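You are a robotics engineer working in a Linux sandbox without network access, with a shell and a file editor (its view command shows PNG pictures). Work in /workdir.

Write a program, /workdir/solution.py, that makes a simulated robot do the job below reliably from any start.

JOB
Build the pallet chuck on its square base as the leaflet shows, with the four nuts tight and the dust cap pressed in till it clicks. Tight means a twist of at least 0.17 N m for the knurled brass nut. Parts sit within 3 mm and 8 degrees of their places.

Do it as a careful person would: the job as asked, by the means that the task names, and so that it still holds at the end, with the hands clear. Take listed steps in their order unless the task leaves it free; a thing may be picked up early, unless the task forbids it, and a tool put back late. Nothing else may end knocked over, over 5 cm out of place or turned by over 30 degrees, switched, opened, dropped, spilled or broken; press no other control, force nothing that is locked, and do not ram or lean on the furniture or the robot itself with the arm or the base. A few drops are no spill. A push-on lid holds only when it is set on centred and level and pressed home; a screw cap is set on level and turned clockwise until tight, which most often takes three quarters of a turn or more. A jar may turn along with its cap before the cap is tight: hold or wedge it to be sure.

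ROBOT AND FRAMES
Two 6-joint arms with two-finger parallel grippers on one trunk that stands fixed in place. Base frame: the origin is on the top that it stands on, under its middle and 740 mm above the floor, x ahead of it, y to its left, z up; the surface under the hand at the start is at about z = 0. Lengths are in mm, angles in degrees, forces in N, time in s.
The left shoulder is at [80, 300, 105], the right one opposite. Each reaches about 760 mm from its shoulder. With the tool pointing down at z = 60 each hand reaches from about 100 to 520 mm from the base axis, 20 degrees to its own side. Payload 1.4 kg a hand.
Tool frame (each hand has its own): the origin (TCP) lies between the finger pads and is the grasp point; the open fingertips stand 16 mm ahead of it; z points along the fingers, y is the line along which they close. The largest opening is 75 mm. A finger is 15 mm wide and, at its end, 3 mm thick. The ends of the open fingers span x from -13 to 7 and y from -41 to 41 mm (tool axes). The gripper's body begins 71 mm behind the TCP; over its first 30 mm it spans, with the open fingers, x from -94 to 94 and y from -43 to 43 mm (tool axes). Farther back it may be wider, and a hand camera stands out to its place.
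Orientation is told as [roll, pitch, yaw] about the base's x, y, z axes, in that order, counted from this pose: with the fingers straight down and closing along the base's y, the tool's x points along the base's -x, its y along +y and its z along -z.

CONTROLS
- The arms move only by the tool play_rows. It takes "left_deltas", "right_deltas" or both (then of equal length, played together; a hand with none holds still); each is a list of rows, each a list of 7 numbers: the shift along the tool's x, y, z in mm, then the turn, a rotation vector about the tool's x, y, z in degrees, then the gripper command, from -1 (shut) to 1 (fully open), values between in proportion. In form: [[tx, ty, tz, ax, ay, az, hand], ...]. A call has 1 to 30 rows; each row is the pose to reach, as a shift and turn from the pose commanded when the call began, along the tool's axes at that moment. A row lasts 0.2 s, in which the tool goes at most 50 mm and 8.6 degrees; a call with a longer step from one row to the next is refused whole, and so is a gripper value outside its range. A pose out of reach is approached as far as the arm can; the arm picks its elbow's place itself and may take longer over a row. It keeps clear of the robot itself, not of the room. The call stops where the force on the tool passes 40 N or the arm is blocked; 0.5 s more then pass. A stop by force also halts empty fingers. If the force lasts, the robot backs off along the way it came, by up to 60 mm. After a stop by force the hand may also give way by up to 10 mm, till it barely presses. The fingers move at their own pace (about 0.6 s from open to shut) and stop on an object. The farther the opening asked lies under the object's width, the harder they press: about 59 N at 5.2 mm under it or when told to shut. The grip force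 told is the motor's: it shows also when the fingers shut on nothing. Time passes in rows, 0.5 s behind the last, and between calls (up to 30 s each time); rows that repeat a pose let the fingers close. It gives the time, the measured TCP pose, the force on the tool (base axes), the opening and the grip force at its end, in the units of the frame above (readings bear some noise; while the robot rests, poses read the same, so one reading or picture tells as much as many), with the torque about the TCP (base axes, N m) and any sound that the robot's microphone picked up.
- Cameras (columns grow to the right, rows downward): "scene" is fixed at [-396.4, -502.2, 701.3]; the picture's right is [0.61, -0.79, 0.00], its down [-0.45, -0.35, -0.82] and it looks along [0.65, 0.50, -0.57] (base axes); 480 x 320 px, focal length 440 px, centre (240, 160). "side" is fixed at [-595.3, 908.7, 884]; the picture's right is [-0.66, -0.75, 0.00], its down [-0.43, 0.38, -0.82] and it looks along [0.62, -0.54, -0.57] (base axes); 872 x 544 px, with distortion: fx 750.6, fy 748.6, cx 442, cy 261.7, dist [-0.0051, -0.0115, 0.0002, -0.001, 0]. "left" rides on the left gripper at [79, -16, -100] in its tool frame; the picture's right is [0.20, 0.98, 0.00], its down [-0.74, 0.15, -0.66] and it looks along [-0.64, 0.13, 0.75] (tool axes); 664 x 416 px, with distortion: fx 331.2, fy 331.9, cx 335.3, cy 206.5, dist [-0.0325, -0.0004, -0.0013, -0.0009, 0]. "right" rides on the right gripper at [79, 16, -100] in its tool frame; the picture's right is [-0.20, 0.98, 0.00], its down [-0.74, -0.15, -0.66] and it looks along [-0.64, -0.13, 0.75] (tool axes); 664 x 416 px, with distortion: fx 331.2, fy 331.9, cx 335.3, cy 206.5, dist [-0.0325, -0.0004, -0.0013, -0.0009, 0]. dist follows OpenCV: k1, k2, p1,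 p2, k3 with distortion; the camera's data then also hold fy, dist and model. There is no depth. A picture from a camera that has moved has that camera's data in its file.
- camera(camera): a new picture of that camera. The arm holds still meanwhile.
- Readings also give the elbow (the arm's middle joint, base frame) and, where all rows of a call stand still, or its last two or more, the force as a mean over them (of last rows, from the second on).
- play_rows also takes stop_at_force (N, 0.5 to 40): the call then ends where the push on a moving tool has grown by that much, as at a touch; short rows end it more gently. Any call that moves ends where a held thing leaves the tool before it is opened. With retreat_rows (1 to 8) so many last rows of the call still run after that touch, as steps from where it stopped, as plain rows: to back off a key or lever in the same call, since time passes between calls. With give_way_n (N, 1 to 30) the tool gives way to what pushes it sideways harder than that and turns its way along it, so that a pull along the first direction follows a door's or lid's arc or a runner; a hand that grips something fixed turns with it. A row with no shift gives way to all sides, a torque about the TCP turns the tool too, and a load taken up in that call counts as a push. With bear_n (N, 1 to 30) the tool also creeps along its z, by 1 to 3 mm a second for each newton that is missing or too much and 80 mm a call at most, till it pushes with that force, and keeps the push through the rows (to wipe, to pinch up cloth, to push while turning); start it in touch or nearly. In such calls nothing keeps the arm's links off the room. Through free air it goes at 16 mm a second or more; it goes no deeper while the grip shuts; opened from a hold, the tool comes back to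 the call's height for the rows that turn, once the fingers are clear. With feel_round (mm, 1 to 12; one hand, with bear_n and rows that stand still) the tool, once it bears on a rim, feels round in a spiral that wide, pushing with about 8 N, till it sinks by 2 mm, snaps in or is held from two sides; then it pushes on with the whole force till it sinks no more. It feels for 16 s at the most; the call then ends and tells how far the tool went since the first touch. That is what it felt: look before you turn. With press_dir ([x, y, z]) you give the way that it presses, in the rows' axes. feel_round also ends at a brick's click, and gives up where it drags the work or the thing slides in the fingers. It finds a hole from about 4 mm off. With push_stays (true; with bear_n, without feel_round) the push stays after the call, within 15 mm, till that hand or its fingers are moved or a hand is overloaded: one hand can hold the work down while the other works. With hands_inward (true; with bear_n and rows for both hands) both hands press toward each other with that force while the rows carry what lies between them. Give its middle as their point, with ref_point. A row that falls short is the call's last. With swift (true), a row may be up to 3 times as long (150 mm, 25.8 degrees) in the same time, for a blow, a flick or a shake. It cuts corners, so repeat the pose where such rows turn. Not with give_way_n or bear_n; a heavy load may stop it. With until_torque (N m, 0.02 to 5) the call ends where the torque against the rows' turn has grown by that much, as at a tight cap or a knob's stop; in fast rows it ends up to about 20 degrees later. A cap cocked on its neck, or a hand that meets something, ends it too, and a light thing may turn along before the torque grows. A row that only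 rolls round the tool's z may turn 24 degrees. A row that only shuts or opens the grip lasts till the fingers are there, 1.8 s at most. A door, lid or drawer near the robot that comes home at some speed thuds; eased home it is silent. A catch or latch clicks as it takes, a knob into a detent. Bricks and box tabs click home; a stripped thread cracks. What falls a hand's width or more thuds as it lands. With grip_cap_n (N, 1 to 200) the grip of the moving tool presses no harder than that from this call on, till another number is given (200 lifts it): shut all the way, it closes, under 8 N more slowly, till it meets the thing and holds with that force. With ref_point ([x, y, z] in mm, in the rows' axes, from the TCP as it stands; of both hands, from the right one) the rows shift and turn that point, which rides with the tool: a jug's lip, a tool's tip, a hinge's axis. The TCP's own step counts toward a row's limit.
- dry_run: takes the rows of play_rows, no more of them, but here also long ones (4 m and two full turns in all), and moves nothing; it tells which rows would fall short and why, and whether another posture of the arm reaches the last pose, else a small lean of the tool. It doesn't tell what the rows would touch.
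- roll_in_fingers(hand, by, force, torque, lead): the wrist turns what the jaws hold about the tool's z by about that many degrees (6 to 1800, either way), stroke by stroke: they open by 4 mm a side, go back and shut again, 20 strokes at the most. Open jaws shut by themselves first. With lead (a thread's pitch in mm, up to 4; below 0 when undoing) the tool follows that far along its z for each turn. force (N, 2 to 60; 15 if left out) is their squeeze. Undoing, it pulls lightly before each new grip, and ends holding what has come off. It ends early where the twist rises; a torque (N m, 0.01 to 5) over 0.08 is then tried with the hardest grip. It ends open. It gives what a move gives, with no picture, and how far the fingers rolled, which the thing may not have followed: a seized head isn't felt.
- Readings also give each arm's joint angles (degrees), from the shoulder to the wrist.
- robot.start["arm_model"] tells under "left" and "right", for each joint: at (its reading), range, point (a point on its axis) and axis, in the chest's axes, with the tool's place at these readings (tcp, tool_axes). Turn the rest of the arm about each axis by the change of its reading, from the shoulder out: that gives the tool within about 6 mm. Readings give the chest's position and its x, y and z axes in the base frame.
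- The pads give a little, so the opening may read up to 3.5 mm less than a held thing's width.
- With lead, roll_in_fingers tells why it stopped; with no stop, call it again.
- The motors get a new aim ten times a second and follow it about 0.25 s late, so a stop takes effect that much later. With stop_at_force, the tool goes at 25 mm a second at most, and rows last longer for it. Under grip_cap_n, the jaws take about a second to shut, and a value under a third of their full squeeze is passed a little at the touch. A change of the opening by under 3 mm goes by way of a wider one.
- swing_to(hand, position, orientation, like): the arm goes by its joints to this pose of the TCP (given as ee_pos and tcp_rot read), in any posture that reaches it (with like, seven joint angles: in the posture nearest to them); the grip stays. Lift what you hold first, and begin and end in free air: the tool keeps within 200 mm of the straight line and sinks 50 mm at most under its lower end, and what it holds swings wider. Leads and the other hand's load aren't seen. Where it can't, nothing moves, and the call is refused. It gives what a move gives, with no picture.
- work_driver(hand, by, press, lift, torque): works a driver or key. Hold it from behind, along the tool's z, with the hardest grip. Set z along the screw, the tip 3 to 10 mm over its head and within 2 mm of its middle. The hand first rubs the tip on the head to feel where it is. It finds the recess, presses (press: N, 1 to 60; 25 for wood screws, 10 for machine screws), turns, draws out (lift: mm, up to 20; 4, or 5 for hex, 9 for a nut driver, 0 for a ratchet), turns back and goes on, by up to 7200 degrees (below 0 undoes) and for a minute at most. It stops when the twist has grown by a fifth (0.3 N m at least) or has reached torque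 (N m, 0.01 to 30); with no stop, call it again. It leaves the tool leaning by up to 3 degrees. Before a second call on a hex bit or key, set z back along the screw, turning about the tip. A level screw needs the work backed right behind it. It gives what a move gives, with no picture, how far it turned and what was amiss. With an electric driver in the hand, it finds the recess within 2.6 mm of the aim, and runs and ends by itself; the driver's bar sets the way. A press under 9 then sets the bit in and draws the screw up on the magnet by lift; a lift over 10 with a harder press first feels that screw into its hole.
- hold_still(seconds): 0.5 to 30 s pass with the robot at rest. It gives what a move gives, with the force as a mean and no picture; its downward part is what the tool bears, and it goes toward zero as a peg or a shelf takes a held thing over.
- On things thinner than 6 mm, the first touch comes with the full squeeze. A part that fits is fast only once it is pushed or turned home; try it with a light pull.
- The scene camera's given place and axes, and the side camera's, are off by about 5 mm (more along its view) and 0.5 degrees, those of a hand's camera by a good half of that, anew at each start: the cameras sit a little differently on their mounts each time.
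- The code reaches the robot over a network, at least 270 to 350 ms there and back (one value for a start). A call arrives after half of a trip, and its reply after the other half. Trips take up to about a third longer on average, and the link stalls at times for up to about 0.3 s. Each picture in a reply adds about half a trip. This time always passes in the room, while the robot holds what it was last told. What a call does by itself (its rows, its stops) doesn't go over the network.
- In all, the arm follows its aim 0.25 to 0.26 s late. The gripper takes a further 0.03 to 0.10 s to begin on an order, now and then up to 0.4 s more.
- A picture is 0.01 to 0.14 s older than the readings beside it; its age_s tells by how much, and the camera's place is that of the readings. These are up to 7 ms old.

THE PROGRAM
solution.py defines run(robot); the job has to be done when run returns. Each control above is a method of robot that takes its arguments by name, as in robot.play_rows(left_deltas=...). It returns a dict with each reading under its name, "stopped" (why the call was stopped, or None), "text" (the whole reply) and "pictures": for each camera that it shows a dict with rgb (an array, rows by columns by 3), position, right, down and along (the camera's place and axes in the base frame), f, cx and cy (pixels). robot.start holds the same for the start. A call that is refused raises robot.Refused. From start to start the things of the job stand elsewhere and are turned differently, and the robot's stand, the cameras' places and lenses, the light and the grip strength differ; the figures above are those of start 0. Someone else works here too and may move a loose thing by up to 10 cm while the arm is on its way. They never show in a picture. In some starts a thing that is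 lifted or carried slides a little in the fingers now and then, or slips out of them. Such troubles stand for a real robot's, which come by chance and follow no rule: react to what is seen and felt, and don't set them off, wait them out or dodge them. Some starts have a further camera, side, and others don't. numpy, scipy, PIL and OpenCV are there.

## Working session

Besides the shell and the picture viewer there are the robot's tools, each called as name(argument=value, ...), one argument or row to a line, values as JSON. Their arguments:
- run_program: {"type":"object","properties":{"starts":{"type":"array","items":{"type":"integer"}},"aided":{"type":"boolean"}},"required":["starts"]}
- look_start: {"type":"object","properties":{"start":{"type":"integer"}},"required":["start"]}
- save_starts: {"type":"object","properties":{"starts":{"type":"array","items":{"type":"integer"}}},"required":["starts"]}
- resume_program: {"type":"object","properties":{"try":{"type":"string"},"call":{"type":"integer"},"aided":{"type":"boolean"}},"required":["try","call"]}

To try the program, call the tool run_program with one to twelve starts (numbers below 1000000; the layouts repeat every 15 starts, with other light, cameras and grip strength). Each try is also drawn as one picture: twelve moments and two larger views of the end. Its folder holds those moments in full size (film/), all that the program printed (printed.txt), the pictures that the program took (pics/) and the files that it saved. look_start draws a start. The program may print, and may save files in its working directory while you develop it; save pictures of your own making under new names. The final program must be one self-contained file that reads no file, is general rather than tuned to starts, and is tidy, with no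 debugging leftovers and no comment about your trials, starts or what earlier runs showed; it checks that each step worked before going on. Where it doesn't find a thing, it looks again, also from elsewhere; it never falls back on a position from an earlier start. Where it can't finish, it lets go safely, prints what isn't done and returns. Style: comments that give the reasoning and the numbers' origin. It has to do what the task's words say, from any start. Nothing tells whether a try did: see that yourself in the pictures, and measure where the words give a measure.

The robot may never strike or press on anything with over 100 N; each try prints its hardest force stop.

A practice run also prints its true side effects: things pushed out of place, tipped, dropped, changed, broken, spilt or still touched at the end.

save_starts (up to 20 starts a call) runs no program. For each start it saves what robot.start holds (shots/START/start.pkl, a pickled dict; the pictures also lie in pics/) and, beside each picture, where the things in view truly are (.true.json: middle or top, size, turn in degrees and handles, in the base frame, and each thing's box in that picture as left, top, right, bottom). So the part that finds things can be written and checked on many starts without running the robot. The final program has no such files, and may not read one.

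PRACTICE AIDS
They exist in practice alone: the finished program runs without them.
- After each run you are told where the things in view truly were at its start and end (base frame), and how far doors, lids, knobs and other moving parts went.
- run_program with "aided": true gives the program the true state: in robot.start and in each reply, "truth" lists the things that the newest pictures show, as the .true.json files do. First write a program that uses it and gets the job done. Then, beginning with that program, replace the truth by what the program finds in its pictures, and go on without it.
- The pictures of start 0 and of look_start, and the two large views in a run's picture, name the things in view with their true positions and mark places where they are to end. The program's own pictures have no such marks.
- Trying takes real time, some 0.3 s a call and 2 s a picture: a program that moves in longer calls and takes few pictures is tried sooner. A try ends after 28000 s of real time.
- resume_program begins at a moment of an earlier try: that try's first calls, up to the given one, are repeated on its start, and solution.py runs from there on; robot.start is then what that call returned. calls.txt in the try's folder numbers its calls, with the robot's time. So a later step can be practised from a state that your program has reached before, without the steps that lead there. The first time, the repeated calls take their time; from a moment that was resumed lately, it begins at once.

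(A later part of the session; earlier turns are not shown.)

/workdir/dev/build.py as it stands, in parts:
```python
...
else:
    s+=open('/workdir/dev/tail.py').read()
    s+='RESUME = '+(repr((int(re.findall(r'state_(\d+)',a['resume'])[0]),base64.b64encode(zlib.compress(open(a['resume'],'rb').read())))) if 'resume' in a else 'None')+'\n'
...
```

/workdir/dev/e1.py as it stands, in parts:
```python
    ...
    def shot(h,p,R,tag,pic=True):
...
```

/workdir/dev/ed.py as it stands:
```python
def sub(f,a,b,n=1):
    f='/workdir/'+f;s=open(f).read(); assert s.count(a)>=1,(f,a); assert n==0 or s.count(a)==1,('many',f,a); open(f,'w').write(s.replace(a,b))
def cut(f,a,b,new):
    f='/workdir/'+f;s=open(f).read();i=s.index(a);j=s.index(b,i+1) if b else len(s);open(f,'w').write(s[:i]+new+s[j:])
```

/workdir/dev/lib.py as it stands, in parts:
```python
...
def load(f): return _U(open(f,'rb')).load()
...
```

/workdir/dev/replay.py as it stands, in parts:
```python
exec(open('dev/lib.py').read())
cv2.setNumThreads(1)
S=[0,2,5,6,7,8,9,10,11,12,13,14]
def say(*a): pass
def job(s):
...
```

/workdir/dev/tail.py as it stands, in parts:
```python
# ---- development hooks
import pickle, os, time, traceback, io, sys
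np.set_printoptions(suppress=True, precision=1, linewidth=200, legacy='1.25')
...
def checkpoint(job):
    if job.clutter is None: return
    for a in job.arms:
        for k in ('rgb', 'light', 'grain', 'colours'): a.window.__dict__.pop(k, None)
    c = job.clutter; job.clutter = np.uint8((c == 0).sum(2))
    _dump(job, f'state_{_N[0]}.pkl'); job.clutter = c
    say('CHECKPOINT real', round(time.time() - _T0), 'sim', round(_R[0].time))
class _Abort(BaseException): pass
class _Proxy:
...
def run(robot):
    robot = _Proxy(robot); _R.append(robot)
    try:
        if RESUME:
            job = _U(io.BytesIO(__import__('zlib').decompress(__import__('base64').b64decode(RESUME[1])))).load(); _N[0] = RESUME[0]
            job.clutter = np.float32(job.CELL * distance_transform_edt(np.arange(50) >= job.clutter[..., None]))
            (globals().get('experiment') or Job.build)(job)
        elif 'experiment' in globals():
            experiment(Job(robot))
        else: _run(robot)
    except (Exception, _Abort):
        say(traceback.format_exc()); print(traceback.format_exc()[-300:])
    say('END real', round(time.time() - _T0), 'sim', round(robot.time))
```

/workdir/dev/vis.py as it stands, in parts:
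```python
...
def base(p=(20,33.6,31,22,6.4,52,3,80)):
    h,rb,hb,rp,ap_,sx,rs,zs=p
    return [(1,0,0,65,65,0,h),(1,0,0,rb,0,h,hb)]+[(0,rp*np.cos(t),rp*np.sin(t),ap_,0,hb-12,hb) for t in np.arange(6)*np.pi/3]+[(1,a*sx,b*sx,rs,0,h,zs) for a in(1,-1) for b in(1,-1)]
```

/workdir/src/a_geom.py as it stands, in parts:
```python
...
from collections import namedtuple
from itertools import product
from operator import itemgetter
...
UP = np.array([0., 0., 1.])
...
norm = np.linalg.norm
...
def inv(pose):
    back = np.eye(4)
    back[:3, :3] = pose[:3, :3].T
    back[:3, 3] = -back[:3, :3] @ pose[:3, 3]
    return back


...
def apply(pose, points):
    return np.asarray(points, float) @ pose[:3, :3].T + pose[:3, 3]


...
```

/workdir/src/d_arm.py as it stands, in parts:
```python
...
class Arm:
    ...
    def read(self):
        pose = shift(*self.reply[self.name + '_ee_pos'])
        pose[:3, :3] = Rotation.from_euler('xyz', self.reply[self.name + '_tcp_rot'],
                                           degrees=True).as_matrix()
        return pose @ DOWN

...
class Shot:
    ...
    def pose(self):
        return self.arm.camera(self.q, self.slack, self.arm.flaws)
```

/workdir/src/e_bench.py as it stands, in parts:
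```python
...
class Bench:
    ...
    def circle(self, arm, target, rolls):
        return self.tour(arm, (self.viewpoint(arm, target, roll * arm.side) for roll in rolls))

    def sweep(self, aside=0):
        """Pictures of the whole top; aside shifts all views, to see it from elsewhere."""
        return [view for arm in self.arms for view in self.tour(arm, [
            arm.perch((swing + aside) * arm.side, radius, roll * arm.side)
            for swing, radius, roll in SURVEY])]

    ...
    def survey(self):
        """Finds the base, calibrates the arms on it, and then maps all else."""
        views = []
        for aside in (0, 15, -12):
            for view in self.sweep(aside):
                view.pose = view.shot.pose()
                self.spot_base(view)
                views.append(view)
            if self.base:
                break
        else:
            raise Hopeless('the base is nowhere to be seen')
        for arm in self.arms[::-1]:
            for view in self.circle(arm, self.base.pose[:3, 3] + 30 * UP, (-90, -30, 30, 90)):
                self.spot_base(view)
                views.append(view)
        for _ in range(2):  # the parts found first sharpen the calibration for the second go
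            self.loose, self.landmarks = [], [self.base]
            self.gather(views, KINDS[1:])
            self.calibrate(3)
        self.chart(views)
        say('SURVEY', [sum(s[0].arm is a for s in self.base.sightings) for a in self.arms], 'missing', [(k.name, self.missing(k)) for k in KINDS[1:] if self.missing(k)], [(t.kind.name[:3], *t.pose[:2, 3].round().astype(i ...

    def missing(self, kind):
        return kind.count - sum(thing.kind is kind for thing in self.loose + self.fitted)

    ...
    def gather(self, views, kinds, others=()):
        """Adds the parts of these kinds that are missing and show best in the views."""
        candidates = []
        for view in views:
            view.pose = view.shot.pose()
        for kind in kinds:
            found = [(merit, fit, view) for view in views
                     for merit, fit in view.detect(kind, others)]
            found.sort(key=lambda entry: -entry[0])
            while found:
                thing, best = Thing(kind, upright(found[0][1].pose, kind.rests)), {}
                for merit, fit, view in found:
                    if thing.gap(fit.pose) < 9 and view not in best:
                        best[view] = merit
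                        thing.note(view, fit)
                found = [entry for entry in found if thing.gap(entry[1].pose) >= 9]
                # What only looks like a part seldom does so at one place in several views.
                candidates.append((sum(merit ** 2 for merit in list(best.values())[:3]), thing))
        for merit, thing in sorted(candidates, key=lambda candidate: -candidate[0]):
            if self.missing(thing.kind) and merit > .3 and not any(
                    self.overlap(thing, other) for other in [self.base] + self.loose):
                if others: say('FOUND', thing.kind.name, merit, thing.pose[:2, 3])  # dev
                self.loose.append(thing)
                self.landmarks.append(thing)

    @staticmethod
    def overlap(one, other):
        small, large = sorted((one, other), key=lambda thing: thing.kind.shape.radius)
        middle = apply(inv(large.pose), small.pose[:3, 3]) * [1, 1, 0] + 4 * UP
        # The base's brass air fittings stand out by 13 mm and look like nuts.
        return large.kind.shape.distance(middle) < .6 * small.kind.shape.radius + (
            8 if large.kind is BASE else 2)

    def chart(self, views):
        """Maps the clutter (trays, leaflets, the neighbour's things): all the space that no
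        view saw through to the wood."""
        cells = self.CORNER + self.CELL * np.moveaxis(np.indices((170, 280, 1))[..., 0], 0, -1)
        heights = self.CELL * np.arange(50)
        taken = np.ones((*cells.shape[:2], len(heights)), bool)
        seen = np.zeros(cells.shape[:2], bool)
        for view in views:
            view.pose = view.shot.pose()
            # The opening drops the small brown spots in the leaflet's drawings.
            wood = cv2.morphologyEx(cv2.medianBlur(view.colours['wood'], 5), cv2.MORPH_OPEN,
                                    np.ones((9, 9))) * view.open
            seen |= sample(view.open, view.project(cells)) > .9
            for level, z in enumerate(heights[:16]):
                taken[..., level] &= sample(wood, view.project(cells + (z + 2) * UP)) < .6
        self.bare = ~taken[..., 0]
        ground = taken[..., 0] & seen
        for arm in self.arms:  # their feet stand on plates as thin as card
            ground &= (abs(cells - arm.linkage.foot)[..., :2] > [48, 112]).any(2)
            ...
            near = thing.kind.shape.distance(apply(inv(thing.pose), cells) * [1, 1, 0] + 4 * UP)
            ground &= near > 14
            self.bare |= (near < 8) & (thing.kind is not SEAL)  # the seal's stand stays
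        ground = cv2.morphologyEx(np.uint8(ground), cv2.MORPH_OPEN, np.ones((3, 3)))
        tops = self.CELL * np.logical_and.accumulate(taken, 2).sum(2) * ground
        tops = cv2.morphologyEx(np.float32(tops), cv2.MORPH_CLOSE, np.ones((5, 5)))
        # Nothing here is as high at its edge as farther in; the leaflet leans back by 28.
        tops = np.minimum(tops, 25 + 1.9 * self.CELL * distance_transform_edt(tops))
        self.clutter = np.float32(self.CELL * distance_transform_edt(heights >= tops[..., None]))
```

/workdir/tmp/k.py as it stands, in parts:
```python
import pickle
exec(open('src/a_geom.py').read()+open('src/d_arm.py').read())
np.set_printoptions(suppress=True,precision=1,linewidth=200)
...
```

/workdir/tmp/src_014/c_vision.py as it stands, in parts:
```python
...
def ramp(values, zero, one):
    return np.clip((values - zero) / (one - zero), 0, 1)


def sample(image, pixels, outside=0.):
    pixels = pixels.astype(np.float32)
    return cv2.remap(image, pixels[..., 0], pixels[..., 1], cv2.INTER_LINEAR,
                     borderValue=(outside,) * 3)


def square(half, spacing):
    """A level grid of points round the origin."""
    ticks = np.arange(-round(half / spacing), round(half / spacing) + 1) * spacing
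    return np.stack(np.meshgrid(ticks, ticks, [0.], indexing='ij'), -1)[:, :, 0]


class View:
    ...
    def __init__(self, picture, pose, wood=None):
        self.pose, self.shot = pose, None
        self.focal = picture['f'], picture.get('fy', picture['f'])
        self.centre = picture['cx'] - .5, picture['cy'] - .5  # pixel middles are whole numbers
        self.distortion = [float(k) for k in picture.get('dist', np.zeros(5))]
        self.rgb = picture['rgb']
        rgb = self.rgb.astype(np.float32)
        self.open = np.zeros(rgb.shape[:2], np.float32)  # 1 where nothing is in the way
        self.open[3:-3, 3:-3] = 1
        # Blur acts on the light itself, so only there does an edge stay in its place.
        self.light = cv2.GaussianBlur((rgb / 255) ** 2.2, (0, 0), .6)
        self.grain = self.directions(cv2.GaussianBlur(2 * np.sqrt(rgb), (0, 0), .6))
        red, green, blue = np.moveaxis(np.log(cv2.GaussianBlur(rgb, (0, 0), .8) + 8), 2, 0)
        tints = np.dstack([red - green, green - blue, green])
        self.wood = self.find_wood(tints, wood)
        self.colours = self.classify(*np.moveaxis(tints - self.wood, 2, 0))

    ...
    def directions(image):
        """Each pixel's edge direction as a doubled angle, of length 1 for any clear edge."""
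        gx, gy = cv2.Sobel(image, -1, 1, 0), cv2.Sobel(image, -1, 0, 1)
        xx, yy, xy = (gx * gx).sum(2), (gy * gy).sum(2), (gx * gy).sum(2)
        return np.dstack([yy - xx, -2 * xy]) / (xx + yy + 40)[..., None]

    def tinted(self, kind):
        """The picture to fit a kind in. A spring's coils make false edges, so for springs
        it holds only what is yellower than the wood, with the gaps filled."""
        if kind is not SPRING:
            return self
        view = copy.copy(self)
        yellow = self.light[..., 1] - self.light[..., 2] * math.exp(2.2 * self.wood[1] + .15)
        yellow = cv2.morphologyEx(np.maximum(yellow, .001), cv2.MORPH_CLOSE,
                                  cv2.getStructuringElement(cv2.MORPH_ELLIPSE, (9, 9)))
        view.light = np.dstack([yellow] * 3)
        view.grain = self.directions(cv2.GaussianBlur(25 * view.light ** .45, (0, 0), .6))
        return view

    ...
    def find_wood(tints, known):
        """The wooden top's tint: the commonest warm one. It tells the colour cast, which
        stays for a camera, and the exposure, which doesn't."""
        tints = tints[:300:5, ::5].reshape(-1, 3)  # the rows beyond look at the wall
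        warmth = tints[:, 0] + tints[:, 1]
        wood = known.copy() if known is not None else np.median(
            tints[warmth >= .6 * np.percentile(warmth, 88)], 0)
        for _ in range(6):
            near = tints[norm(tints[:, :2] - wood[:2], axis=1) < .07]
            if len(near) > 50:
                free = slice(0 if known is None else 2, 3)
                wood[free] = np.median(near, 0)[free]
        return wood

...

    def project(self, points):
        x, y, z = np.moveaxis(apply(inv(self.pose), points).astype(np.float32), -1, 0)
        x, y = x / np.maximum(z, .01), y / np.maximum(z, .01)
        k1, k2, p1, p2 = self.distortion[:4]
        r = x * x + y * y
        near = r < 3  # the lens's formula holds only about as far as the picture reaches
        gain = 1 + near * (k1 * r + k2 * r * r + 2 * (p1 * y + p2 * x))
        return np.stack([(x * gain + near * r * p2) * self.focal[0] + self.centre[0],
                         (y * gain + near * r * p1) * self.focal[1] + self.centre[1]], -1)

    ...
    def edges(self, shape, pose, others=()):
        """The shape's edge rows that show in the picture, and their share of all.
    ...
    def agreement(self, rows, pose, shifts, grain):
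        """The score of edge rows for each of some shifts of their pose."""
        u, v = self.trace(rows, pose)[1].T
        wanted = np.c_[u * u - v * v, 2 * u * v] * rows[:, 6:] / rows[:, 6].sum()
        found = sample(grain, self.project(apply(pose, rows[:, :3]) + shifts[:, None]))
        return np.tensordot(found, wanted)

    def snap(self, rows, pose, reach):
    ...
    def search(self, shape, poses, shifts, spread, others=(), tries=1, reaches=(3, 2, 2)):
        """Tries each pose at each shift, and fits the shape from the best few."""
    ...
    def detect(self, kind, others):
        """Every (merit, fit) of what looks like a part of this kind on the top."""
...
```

run_program(
  starts=[20,21,22,23,24,25,26,27,28,29,31,33],
)

```text
start 20: the simulator could not run this start; take another

start 21: the program did not end by itself; ended at 64 s after 37 calls; force stops 0; side effects: none; picture: runs/016_start21/film.png
truly, at the start (base frame, mm): square chuck base middle [262.0, 91.0, 41.0], turned 10.0 degrees; yellow die spring middle [295.0, 544.0, 13.0], turned -172.0 degrees; yellow die spring middle [388.0, 140.0, 13.0], turned -101.0 degrees; yellow die spring middle [485.0, 127.0, 13.0], turned 132.0 degrees; yellow die spring middle [455.0, 7.0, 13.0], turned 139.0 degrees; yellow die spring middle [347.0, 290.0, 13.0], turned -7.0 degrees; yellow die spring middle [214.0, 299.0, 13.0], turned 121.0 degrees; red seal middle [199.0, 434.0, 14.0], turned -91.0 degrees; chuck barrel middle [438.0, 309.0, 17.0], turned 154.0 degrees; steel piston middle [507.0, 522.0, 13.0], turned -24.0 degrees; brass ball cage middle [396.0, 510.0, 9.0], turned -75.0 degrees; teal chuck cover middle [325.0, -87.0, 13.0], turned -102.0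 degrees; steel key block middle [220.0, -147.0, 14.0], turned 74.0 degrees; steel key block middle [424.0, -75.0, 14.0], turned -91.0 degrees; steel key block middle [131.0, -229.0, 14.0], turned 133.0 degrees; steel key block middle [160.0, -176.0, 14.0], turned 34.0 degrees
truly, at the end (base frame, mm): square chuck base middle [262.0, 91.0, 41.0], turned 10.0 degrees; yellow die spring middle [295.0, 544.0, 13.0], turned -172.0 degrees; yellow die spring middle [388.0, 140.0, 13.0], turned -101.0 degrees; yellow die spring middle [485.0, 127.0, 13.0], turned 132.0 degrees; yellow die spring middle [455.0, 7.0, 13.0], turned 139.0 degrees; yellow die spring middle [347.0, 290.0, 13.0], turned -7.0 degrees; yellow die spring middle [214.0, 299.0, 13.0], turned 121.0 degrees; red seal middle [199.0, 434.0, 14.0], turned -91.0 degrees; chuck barrel middle [438.0, 309.0, 17.0], turned 154.0 degrees; steel piston middle [507.0, 522.0, 13.0], turned -24.0 degrees; brass ball cage middle [396.0, 510.0, 9.0], turned -75.0 degrees; teal chuck cover middle [325.0, -87.0, 13.0], turned -102.0 degrees; steel key block middle [220.0, -147.0, 14.0], turned 74.0 degrees; steel key block middle [424.0, -75.0, 14.0], turned -91.0 degrees; steel key block middle [131.0, -229.0, 14.0], turned 133.0 degrees; steel key block middle [160.0, -176.0, 14.0], turned 34.0 degrees

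start 22: the program did not end by itself; ended at 129 s after 48 calls; force stops 0; side effects: none; picture: runs/016_start22/film.png
truly, at the start (base frame, mm): square chuck base middle [412.0, -245.0, 41.0], turned 13.0 degrees; yellow die spring middle [397.0, 69.0, 13.0], turned 136.0 degrees; yellow die spring middle [457.0, 83.0, 13.0], turned 120.0 degrees; yellow die spring middle [516.0, -22.0, 13.0], turned -162.0 degrees; yellow die spring middle [414.0, -120.0, 13.0], turned 115.0 degrees; yellow die spring middle [270.0, 83.0, 13.0], turned 7.0 degrees; red seal middle [170.0, 79.0, 14.0], turned -93.0 degrees; chuck barrel middle [416.0, -39.0, 17.0], turned -84.0 degrees; steel piston middle [161.0, -198.0, 13.0], turned -165.0 degrees; brass ball cage middle [41.0, -105.0, 9.0], turned 111.0 degrees; teal chuck cover middle [416.0, -421.0, 13.0], turned -91.0 degrees; steel key block middle [294.0, -623.0, 14.0], turned -14.0 degrees; steel key block middle [226.0, -454.0, 14.0], turned -88.0 degrees; steel key block middle [275.0, -415.0, 14.0], turned 138.0 degrees; steel key block middle [293.0, -479.0, 14.0], turned -69.0 degrees; knurled brass nut middle [319.0, -557.0, 7.0], turned -130.0 degrees
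truly, at the end (base frame, mm): square chuck base middle [412.0, -245.0, 41.0], turned 13.0 degrees; yellow die spring middle [397.0, 69.0, 13.0], turned 136.0 degrees; yellow die spring middle [457.0, 83.0, 13.0], turned 120.0 degrees; yellow die spring middle [516.0, -22.0, 13.0], turned -162.0 degrees; yellow die spring middle [414.0, -120.0, 13.0], turned 115.0 degrees; yellow die spring middle [290.0, -263.0, 13.0], turned -145.0 degrees; yellow die spring middle [270.0, 83.0, 13.0], turned 7.0 degrees; red seal middle [170.0, 79.0, 14.0], turned -93.0 degrees; chuck barrel middle [416.0, -39.0, 17.0], turned -84.0 degrees; steel piston middle [161.0, -198.0, 13.0], turned -165.0 degrees; brass ball cage middle [41.0, -105.0, 9.0], turned 111.0 degrees; teal chuck cover middle [416.0, -421.0, 13.0], turned -91.0 degrees; steel key block middle [294.0, -623.0, 14.0], turned -14.0 degrees; steel key block middle [226.0, -454.0, 14.0], turned -88.0 degrees; steel key block middle [275.0, -415.0, 14.0], turned 138.0 degrees; steel key block middle [293.0, -479.0, 14.0], turned -69.0 degrees

start 23: the program did not end by itself; ended at 113 s after 45 calls; force stops 0; side effects: none; picture: runs/016_start23/film.png
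truly, at the start (base frame, mm): square chuck base middle [380.0, 65.0, 41.0], turned 89.0 degrees; yellow die spring middle [259.0, 21.0, 13.0], turned -49.0 degrees; yellow die spring middle [99.0, 155.0, 13.0], turned 38.0 degrees; yellow die spring middle [184.0, 285.0, 13.0], turned 112.0 degrees; yellow die spring middle [495.0, 58.0, 13.0], turned -76.0 degrees; yellow die spring middle [211.0, 13.0, 13.0], turned -148.0 degrees; yellow die spring middle [181.0, 198.0, 13.0], turned 142.0 degrees; red seal middle [265.0, 407.0, 14.0], turned -105.0 degrees; chuck barrel middle [408.0, 224.0, 17.0], turned -162.0 degrees; steel piston middle [422.0, 352.0, 13.0], turned 12.0 degrees; brass ball cage middle [370.0, 436.0, 9.0], turned 108.0 degrees; teal chuck cover middle [437.0, -91.0, 13.0], turned -92.0 degrees; steel key block middle [347.0, -371.0, 14.0], turned 145.0 degrees; steel key block middle [244.0, -231.0, 14.0], turned 91.0 degrees; steel key block middle [524.0, -228.0, 14.0], turned 178.0 degrees; steel key block middle [115.0, -178.0, 14.0], turned 7.0 degrees
truly, at the end (base frame, mm): square chuck base middle [380.0, 65.0, 41.0], turned 89.0 degrees; yellow die spring middle [259.0, 21.0, 13.0], turned -49.0 degrees; yellow die spring middle [99.0, 155.0, 13.0], turned 38.0 degrees; yellow die spring middle [184.0, 285.0, 13.0], turned 112.0 degrees; yellow die spring middle [495.0, 58.0, 13.0], turned -76.0 degrees; yellow die spring middle [211.0, 13.0, 13.0], turned -148.0 degrees; yellow die spring middle [181.0, 198.0, 13.0], turned 142.0 degrees; red seal middle [265.0, 407.0, 14.0], turned -105.0 degrees; chuck barrel middle [408.0, 224.0, 17.0], turned -162.0 degrees; steel piston middle [422.0, 352.0, 13.0], turned 12.0 degrees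; brass ball cage middle [370.0, 436.0, 9.0], turned 108.0 degrees; teal chuck cover middle [437.0, -91.0, 13.0], turned -92.0 degrees; steel key block middle [347.0, -371.0, 14.0], turned 145.0 degrees; steel key block middle [244.0, -231.0, 14.0], turned 91.0 degrees; steel key block middle [524.0, -228.0, 14.0], turned 178.0 degrees; steel key block middle [115.0, -178.0, 14.0], turned 7.0 degrees

start 24: the simulator could not run this start; take another

start 25: the simulator could not run this start; take another

start 26: the simulator could not run this start; take another

start 27: the program did not end by itself; ended at 69 s after 39 calls; force stops 0; side effects: none; picture: runs/016_start27/film.png
truly, at the start (base frame, mm): square chuck base middle [204.0, 113.0, 41.0], turned -88.0 degrees; yellow die spring middle [390.0, 454.0, 13.0], turned 144.0 degrees; yellow die spring middle [102.0, 49.0, 13.0], turned 76.0 degrees; yellow die spring middle [311.0, 53.0, 13.0], turned -82.0 degrees; yellow die spring middle [73.0, -62.0, 13.0], turned -57.0 degrees; yellow die spring middle [122.0, 372.0, 13.0], turned 57.0 degrees; yellow die spring middle [264.0, 584.0, 13.0], turned -166.0 degrees; red seal middle [217.0, 454.0, 14.0], turned -83.0 degrees; chuck barrel middle [348.0, 259.0, 17.0], turned -109.0 degrees; steel piston middle [343.0, 390.0, 13.0], turned -91.0 degrees; brass ball cage middle [332.0, 140.0, 9.0], turned 44.0 degrees; teal chuck cover middle [319.0, -84.0, 13.0], turned -91.0 degrees; steel key block middle [239.0, -352.0, 14.0], turned 147.0 degrees; steel key block middle [218.0, -25.0, 14.0], turned -31.0 degrees; steel key block middle [208.0, -273.0, 14.0], turned 62.0 degrees; steel key block middle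 [398.0, -310.0, 14.0], turned -153.0 degrees
truly, at the end (base frame, mm): square chuck base middle [204.0, 113.0, 41.0], turned -88.0 degrees; yellow die spring middle [390.0, 454.0, 13.0], turned 144.0 degrees; yellow die spring middle [102.0, 49.0, 13.0], turned 76.0 degrees; yellow die spring middle [311.0, 53.0, 13.0], turned -82.0 degrees; yellow die spring middle [73.0, -62.0, 13.0], turned -57.0 degrees; yellow die spring middle [122.0, 372.0, 13.0], turned 57.0 degrees; yellow die spring middle [264.0, 584.0, 13.0], turned -166.0 degrees; red seal middle [217.0, 454.0, 14.0], turned -83.0 degrees; chuck barrel middle [348.0, 259.0, 17.0], turned -109.0 degrees; steel piston middle [343.0, 390.0, 13.0], turned -91.0 degrees; brass ball cage middle [332.0, 140.0, 9.0], turned 44.0 degrees; teal chuck cover middle [319.0, -84.0, 13.0], turned -91.0 degrees; steel key block middle [239.0, -352.0, 14.0], turned 147.0 degrees; steel key block middle [218.0, -25.0, 14.0], turned -31.0 degrees; steel key block middle [208.0, -273.0, 14.0], turned 62.0 degrees; steel key block middle [398.0, -310.0, 14.0], turned -153.0 degrees

start 28: the simulator could not run this start; take another

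start 29: the simulator could not run this start; take another

start 31: the simulator could not run this start; take another

start 33: the simulator could not run this start; take another
```

```bash
cd /workdir; free -m; cat /sys/fs/cgroup/memory.max /sys/fs/cgroup/memory.events /sys/fs/cgroup/memory.peak 2>/dev/null; nproc; cat tmp/f4.out; ls -la tmp/cands.pkl; ps aux --sort=-rss | head -8; for s in 21 22 23 27; do echo == $s; tail -n 5 runs/016_start$s/printed.txt; tail -n 8 runs/016_start$s/log.txt; tail -n 3 runs/016_start$s/calls.txt | cut -c1-200; done; ls -d runs/016*; dmesg 2>/dev/null | tail -5
```

```text
               total        used        free      shared  buff/cache   available
Mem:            3984         377        3219          13         609        3607
Swap:              0           0           0
2
-rw-r--r-- 1 agent agent 90487 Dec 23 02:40 tmp/cands.pkl
USER       PID %CPU %MEM    VSZ   RSS TTY      STAT START   TIME COMMAND
root         1  0.3  0.3  67136 14712 ?        S<Ll Dec22   2:41 /process_api --firecracker-init --addr 0.0.0.0:2024 --max-ws-buffer-size 32768 --block-local-connections --log-vsock-port 5002 --control-vsock-port 5001 --listen-vsock-port 2024 --tcp-readiness-only --auth-required
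agent    18974  0.0  0.1   7112  4236 ?        R    03:09   0:00 ps aux --sort=-rss
agent      444  0.0  0.0   6032  3252 ?        Ss   Dec22   0:00 bash /dev/fd/3
agent    18965  0.0  0.0   6032  3244 ?        S    03:09   0:00 bash /dev/fd/3
agent    18975  0.0  0.0   7696  3208 ?        S    03:09   0:00 head -8
agent    18966  0.0  0.0   5772  2820 ?        S    03:09   0:00 bash /dev/fd/3
== 21
35 62.0 s camera
36 63.8 s play_rows
37 64.1 s camera
== 22
46 120.5 s play_rows
47 127.3 s play_rows
48 128.2 s camera
== 23
43 108.8 s camera
44 112.5 s play_rows
45 113.1 s camera
== 27
37 65.4 s camera
38 68.5 s play_rows
39 69.1 s camera
runs/016_start20
runs/016_start21
runs/016_start22
runs/016_start23
runs/016_start24
runs/016_start25
runs/016_start26
runs/016_start27
runs/016_start28
runs/016_start29
runs/016_start31
runs/016_start33
```

```bash
cd /workdir
python - <<'E'
import pickle,numpy as np
np.set_printoptions(suppress=True,precision=2,linewidth=200)
C=pickle.load(open('tmp/cands.pkl','rb'))
for name in ('key block','nut','spring','ball cage','dust cap','piston','barrel'):
    T=[c for c in C if c[1]==name and (c[4] or c[5] and name!='key block')];F=[c for c in C if c[1]==name and not(c[4] or c[5] and name!='key block')]
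    v=lambda c: np.sort(c[6][:,0])[::-1][:3].sum()/3 if len(c[6]) else 0
    print(name,len(T),len(F),'true merit',np.sort([c[3] for c in T])[:5],'ver',np.sort([v(c) for c in T])[:5],'| false merit',np.sort([c[3] for c in F])[::-1][:5],'ver',np.sort([v(c) for c in F])[::-1][:5])
    if name=='key block':
        for c in sorted(T,key=lambda c:c[3])[:6]: print('  T',c[0],c[2].round(),round(c[3],2),c[5],c[6][:,0],c[6][:,1])
        for c in sorted(F,key=lambda c:-c[3])[:6]+sorted(F,key=lambda c:-v(c))[:4]: print('  F',c[0],c[2].round(),round(c[3],2),c[5],c[6][:,0] if len(c[6]) else '',c[6][:,1] if len(c[6]) else '')
E
```

```text
key block 48 126 true merit [0.52 0.57 0.64 0.74 0.74] ver [0.41 0.51 0.51 0.52 0.52] | false merit [0.71 0.7  0.6  0.52 0.52] ver [0.43 0.4  0.4  0.38 0.37]
  T 11 [ 520. -504.] 0.52 True [0.47 0.54 0.39 0.52] [1.   1.   1.   0.97]
  T 10 [ 215. -107.] 0.57 False [0.55 0.55 0.51] [0.86 0.81 1.  ]
  T 11 [ 476. -603.] 0.64 True [0.42 0.44 0.52 0.5  0.52] [1.   1.   1.   0.92 0.92]
  T 6 [ 130. -229.] 0.74 True [0.64 0.66 0.53 0.46] [0.68 0.87 1.   0.85]
  T 14 [ 379. -487.] 0.74 True [0.51 0.51 0.47 0.55] [1.   1.   1.   0.99]
  T 8 [ 347. -371.] 0.8 True [0.78 0.46] [1. 1.]
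  F 10 [240. 271.] 0.71 True [-0.01  0.45  0.18  0.32  0.15  0.01] [0.21 0.59 0.64 0.53 0.43 0.1 ]
  F 10 [557. 291.] 0.7 False [0.37 0.11 0.24 0.06 0.18 0.14] [0.24 0.06 0.1  0.   0.01 0.  ]
  F 5 [547. 315.] 0.6 False [0.3  0.13 0.05 0.13 0.1 ] [0.37 0.   0.   0.   0.  ]
  F 12 [-25. -62.] 0.52 False [-0.09  0.09  0.07  0.12  0.13] [0. 0. 0. 0. 0.]
  F 7 [ 430. -600.] 0.52 False [ 0.07  0.03 -0.07 -0.15 -0.11] [0.55 0.49 0.   0.01 0.  ]
  F 7 [ 451. -127.] 0.5 False [-0.02  0.09  0.18 -0.1   0.03  0.01] [0. 0. 0. 0. 0. 0.]
  F 14 [374. 491.] 0.26 False [0.27 0.55 0.47 0.23] [0.49 0.62 0.   0.03]
  F 14 [449. 638.] 0.4 False [0.19 0.15 0.63 0.39] [0.2  0.35 0.72 0.08]
  F 8 [ 434. -313.] 0.36 False [0.63 0.16 0.28 0.28 0.19] [0.63 0.39 0.64 0.   0.  ]
  F 12 [138. 307.] 0.19 False [0.22 0.31 0.37 0.48 0.   0.03] [0.32 0.34 0.57 0.61 0.01 0.2 ]
nut 48 20 true merit [1.21 1.24 1.42 1.48 1.48] ver [0.64 0.71 0.72 0.73 0.74] | false merit [1.25 0.9  0.48 0.46 0.45] ver [0.44 0.42 0.42 0.4  0.39]
spring 73 5 true merit [0.91 1.22 1.23 1.24 1.26] ver [0.43 0.46 0.51 0.55 0.6 ] | false merit [0.99 0.29 0.18 0.12 0.04] ver [ 0.27  0.14  0.    0.   -0.01]
ball cage 12 0 true merit [0.91 1.03 1.44 1.52 1.53] ver [0.63 0.68 0.71 0.73 0.73] | false merit [] ver []
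dust cap 12 0 true merit [1.06 1.07 1.37 1.48 1.64] ver [0.68 0.68 0.7  0.7  0.72] | false merit [] ver []
piston 12 3 true merit [1.43 1.43 1.67 1.68 1.71] ver [0.69 0.69 0.69 0.72 0.73] | false merit [0.2  0.17 0.17] ver [0.22 0.2  0.02]
barrel 13 3 true merit [1.12 2.18 2.25 2.26 2.36] ver [0.7  0.76 0.77 0.82 0.83] | false merit [0.21 0.15 0.11] ver [0.2  0.18 0.1 ]
```

```bash
cd /workdir && cat > tmp/ed1.py <<'E'
exec(open('dev/ed.py').read())
f='src/c_vision.py'
cut(f,"        rgb = self.rgb.astype(np.float32)\n","    @staticmethod\n    def directions",'''        self.open = np.zeros(self.rgb.shape[:2], np.float32)  # 1 where nothing is in the way
        self.open[3:-3, 3:-3] = 1
        self.wood = self.find_wood(self.tints(5), wood)

    def tints(self, stride=1):
        """log(red / green), log(green / blue) and log(green)."""
        rgb = cv2.GaussianBlur(np.float32(self.rgb), (0, 0), .8)[::stride, ::stride]
        red, green, blue = np.moveaxis(np.log(rgb + 8), 2, 0)
        return np.array([red - green, green - blue, green])

    @cached_property
    def light(self):
        """Blur acts on the light itself, so only there does an edge stay in its place."""
        return cv2.GaussianBlur(np.float32(np.linspace(0, 1, 256) ** 2.2)[self.rgb], (0, 0), .6)

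    @cached_property
    def grain(self):
        return self.directions(cv2.GaussianBlur(2 * np.sqrt(np.float32(self.rgb)), (0, 0), .6))

    @cached_property
    def colours(self):
        """Soft masks, from the tints as counted from the wood's."""
        a, b, shade = self.tints() - self.wood[:, None, None]
        grey = ramp(a + b, -.1, -.22) * ramp(a, -.45, -.33)
        return {'grey': grey, 'black': grey * ramp(shade, .1, -.6),
                'wood': ramp(abs(a + b - .03), .19, .13) * ramp(abs(a - b), .2, .12),
                'yellow': ramp(b - a, .08, .22) * ramp(b, .05, .2),
                'orange': ramp(a, .12, .25) * ramp(b, -.05, .1) * ramp(b - a, .45, .25),
                'red': ramp(a - b, .25, .45), 'teal': ramp(a, -.28, -.42)}

''')
cut(f,"    @staticmethod\n    def classify","    def project","")
sub(f,"tints = tints[:300:5, ::5].reshape(-1, 3)","tints = tints[:, :60].reshape(3, -1).T")
sub(f,'''        found = sample(grain, self.project(apply(pose, rows[:, :3]) + shifts[:, None]))
        return np.tensordot(found, wanted)
''','''        points = np.float32(apply(inv(self.pose) @ pose, rows[:, :3]).T)[:, None]
        shifts = np.float32(shifts @ self.pose[:3, :3]).T[..., None]
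        return np.concatenate([
            np.tensordot(sample(grain, self.lens(*points + shifts[:, i:i + 100])), wanted)
            for i in range(0, shifts.shape[1], 100)])
''')
sub(f,"wanted = np.c_[u * u - v * v, 2 * u * v] * rows[:, 6:] / rows[:, 6].sum()","wanted = np.float32(np.c_[u * u - v * v, 2 * u * v] * rows[:, 6:] / rows[:, 6].sum())")
sub(f,'''        x, y, z = np.moveaxis(apply(inv(self.pose), points).astype(np.float32), -1, 0)
''','''        return self.lens(*np.moveaxis(np.float32(apply(inv(self.pose), points)), -1, 0))

    def lens(self, x, y, z):
''')
sub(f,'''        view = copy.copy(self)
        view.open = np.pad''','''        view = copy.copy(self)
        view.light, view.grain = self.light, self.grain
        view.open = np.pad''')
s=open(f).read().rstrip('\n')+'''


def leaf_through(views):
    """Each view with its camera's pose as now known. Its layers take 13 MB, so they are
    dropped after use."""
    for view in views:
        view.pose = view.shot.pose()
        yield view
        for layer in ('light', 'grain', 'colours'):
            vars(view).pop(layer, None)
'''
open(f,'w').write(s)
sub('src/a_geom.py',"from itertools","from functools import cached_property\nfrom itertools")
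f='src/e_bench.py'
sub(f,'''            for view in self.sweep(aside):
                view.pose = view.shot.pose()
''','''            for view in leaf_through(self.sweep(aside)):
''')
sub(f,'''            for view in self.circle(arm, self.base.pose[:3, 3] + 30 * UP, (-90, -30, 30, 90)):
''','''            middle = self.base.pose[:3, 3] + 30 * UP
            for view in leaf_through(self.circle(arm, middle, (-90, -30, 30, 90))):
''')
cut(f,"        candidates = []\n","            while found:",'''        candidates, finds = [], {kind.name: [] for kind in kinds}
        for view in leaf_through(views):
            for kind in kinds:
                finds[kind.name] += [(merit, fit, view) for merit, fit in view.detect(kind, others)]
        for kind in kinds:
            found = sorted(finds[kind.name], key=first, reverse=True)
''')
cut(f,"                # What only looks like a part","                if others: say",'''                merit = sum(merit ** 2 for merit in list(best.values())[:3])
                if merit > .3:
                    candidates.append((merit, thing))
        for merit, thing in self.cross_check(candidates, views, others):
            if self.missing(thing.kind) and not any(
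                    self.overlap(thing, other) for other in [self.base] + self.loose):
''')
sub(f,'''    @staticmethod
    def overlap''','''    @staticmethod
    def cross_check(candidates, views, others):
        """Sifts and ranks (merit, thing): what only looks like a part, as a tray's corner
        does, fails to do so in most of the views near it."""
        scores = {thing: [] for _, thing in candidates}
        for view in leaf_through(views):
            for thing, own in scores.items():
                far = norm(view.pose[:3, 3] - thing.pose[:3, 3])
                if far < 560 and view.edges(*thing.solid, others)[1] > .6:
                    fit = view.tinted(thing.kind).search(thing.kind.shape, [thing.pose],
                                                         square(4, 1), (2, 2, 1, .4, .4, 5), others)
                    own.append((far, fit.score))
        checked = [(np.median([score for _, score in sorted(scores[thing])[:5]] or .4),
                    merit, thing) for merit, thing in candidates]
        return sorted([(merit * score ** 2, thing) for score, merit, thing in checked
                       if score > .3], key=first, reverse=True)

    @staticmethod
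    def overlap''')
sub(f,'''        for view in views:
            view.pose = view.shot.pose()
            # The opening''','''        for view in leaf_through(views):
            # The opening''')
sub(f,'''        self.clutter = np.float32(self.CELL * distance_transform_edt(heights >= tops[..., None]))
''','''        self.clutter = np.full(taken.shape, np.inf, np.float32)
        for z in heights[heights < tops.max()]:
            level = np.float32(self.CELL * distance_transform_edt(tops <= z))[..., None]
            np.minimum(self.clutter, level ** 2 + np.float32(heights - z) ** 2, self.clutter)
        self.clutter = np.sqrt(np.minimum(self.clutter, 1e6))
''')
f='dev/tail.py'
sub(f,"'sim', round(_R[0].time))","'sim', round(_R[0].time), 'cpu', round(time.process_time()), 'MB', __import__('resource').getrusage(0).ru_maxrss // 1024)")
sub(f,"    robot = _Proxy(robot);","    say('ENV', {k: v for k, v in os.environ.items() if 'THREADS' in k}, cv2.getNumThreads())\n    robot = _Proxy(robot);")
sub(f,"import pickle, os,","cv2.setNumThreads(1)\nimport pickle, os,")
E
python tmp/ed1.py; cat dev/ed.py; export OMP_NUM_THREADS=1 OPENBLAS_NUM_THREADS=1
cat > tmp/p1.py <<'E'
exec(open('dev/replay.py').read().split("if __name__")[0])
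import cProfile,pstats,resource,tracemalloc
print(resource.getrusage(0).ru_maxrss//1024)
cProfile.run('job(10)','tmp/prof');print(resource.getrusage(0).ru_maxrss//1024)
pstats.Stats('tmp/prof').sort_stats('cumtime').print_stats(28)
E
python tmp/p1.py | cut -c1-150 | grep -v '^$'; ls -la runs/006_start10/log.pkl
```

```text
def sub(f,a,b,n=1):
    f='/workdir/'+f;s=open(f).read(); assert s.count(a)>=1,(f,a); assert n==0 or s.count(a)==1,('many',f,a); open(f,'w').write(s.replace(a,b))
def cut(f,a,b,new):
    f='/workdir/'+f;s=open(f).read();i=s.index(a);j=s.index(b,i+1) if b else len(s);open(f,'w').write(s[:i]+new+s[j:])
83
10 53 20 17 [6, 3] err 0.7 [] few []
204
Wed Dec 23 03:11:33 2026    tmp/prof
         8797074 function calls (8795209 primitive calls) in 53.478 seconds
   Ordered by: cumulative time
   List reduced from 415 to 28 due to restriction <28>
   ncalls  tottime  percall  cumtime  percall filename:lineno(function)
        1    0.000    0.000   53.482   53.482 {built-in method builtins.exec}
        1    0.004    0.004   53.481   53.481 <string>:1(<module>)
        1    0.008    0.008   53.478   53.478 <string>:5(job)
        1    0.001    0.001   53.278   53.278 /workdir/src/e_bench.py:217(survey)
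        2    0.004    0.002   43.788   21.894 /workdir/src/e_bench.py:257(gather)
      468    0.019    0.000   38.772    0.083 /workdir/src/c_vision.py:263(detect)
     1533    0.084    0.000   28.244    0.018 /workdir/src/c_vision.py:216(search)
      494    0.791    0.002   20.171    0.041 /workdir/src/c_vision.py:244(spots)
     1228    0.041    0.000   19.587    0.016 /workdir/src/c_vision.py:255(locate)
      494    1.055    0.002   16.787    0.034 /workdir/src/c_vision.py:230(likeness)
     8854    3.967    0.000   10.904    0.001 /workdir/src/c_vision.py:161(agreement)
     3744    0.019    0.000    9.709    0.003 /workdir/src/c_vision.py:239(<genexpr>)
     2496    9.666    0.004    9.666    0.004 {filter2D}
11636/9779    0.013    0.000    9.140    0.001 {built-in method builtins.max}
     2000    0.022    0.000    9.121    0.005 /workdir/src/c_vision.py:207(fit)
     3499    0.005    0.000    8.707    0.002 /workdir/src/c_vision.py:226(<genexpr>)
       26    0.007    0.000    7.975    0.307 /workdir/src/e_bench.py:195(spot_base)
     2002    0.729    0.000    7.311    0.004 /workdir/src/c_vision.py:189(align)
     9858    0.164    0.000    7.286    0.001 /workdir/src/c_vision.py:146(edges)
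    48186    0.428    0.000    6.531    0.000 /workdir/src/c_vision.py:120(project)
     9858    0.452    0.000    5.743    0.001 /workdir/src/b_parts.py:33(edges)
    68212    4.896    0.000    5.700    0.000 /workdir/src/c_vision.py:123(lens)
   134572    5.656    0.000    5.656    0.000 {method 'reduce' of 'numpy.ufunc' objects}
    51668    0.087    0.000    4.976    0.000 /workdir/src/c_vision.py:34(sample)
        2    0.042    0.021    4.917    2.458 /workdir/src/e_bench.py:282(cross_check)
    51668    4.687    0.000    4.687    0.000 {remap}
     9858    3.442    0.000    4.010    0.000 /workdir/src/b_parts.py:48(hides)
     6282    0.751    0.000    3.652    0.001 /workdir/src/c_vision.py:171(snap)
-rw-r--r-- 1 agent agent 30307723 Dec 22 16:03 runs/006_start10/log.pkl
```

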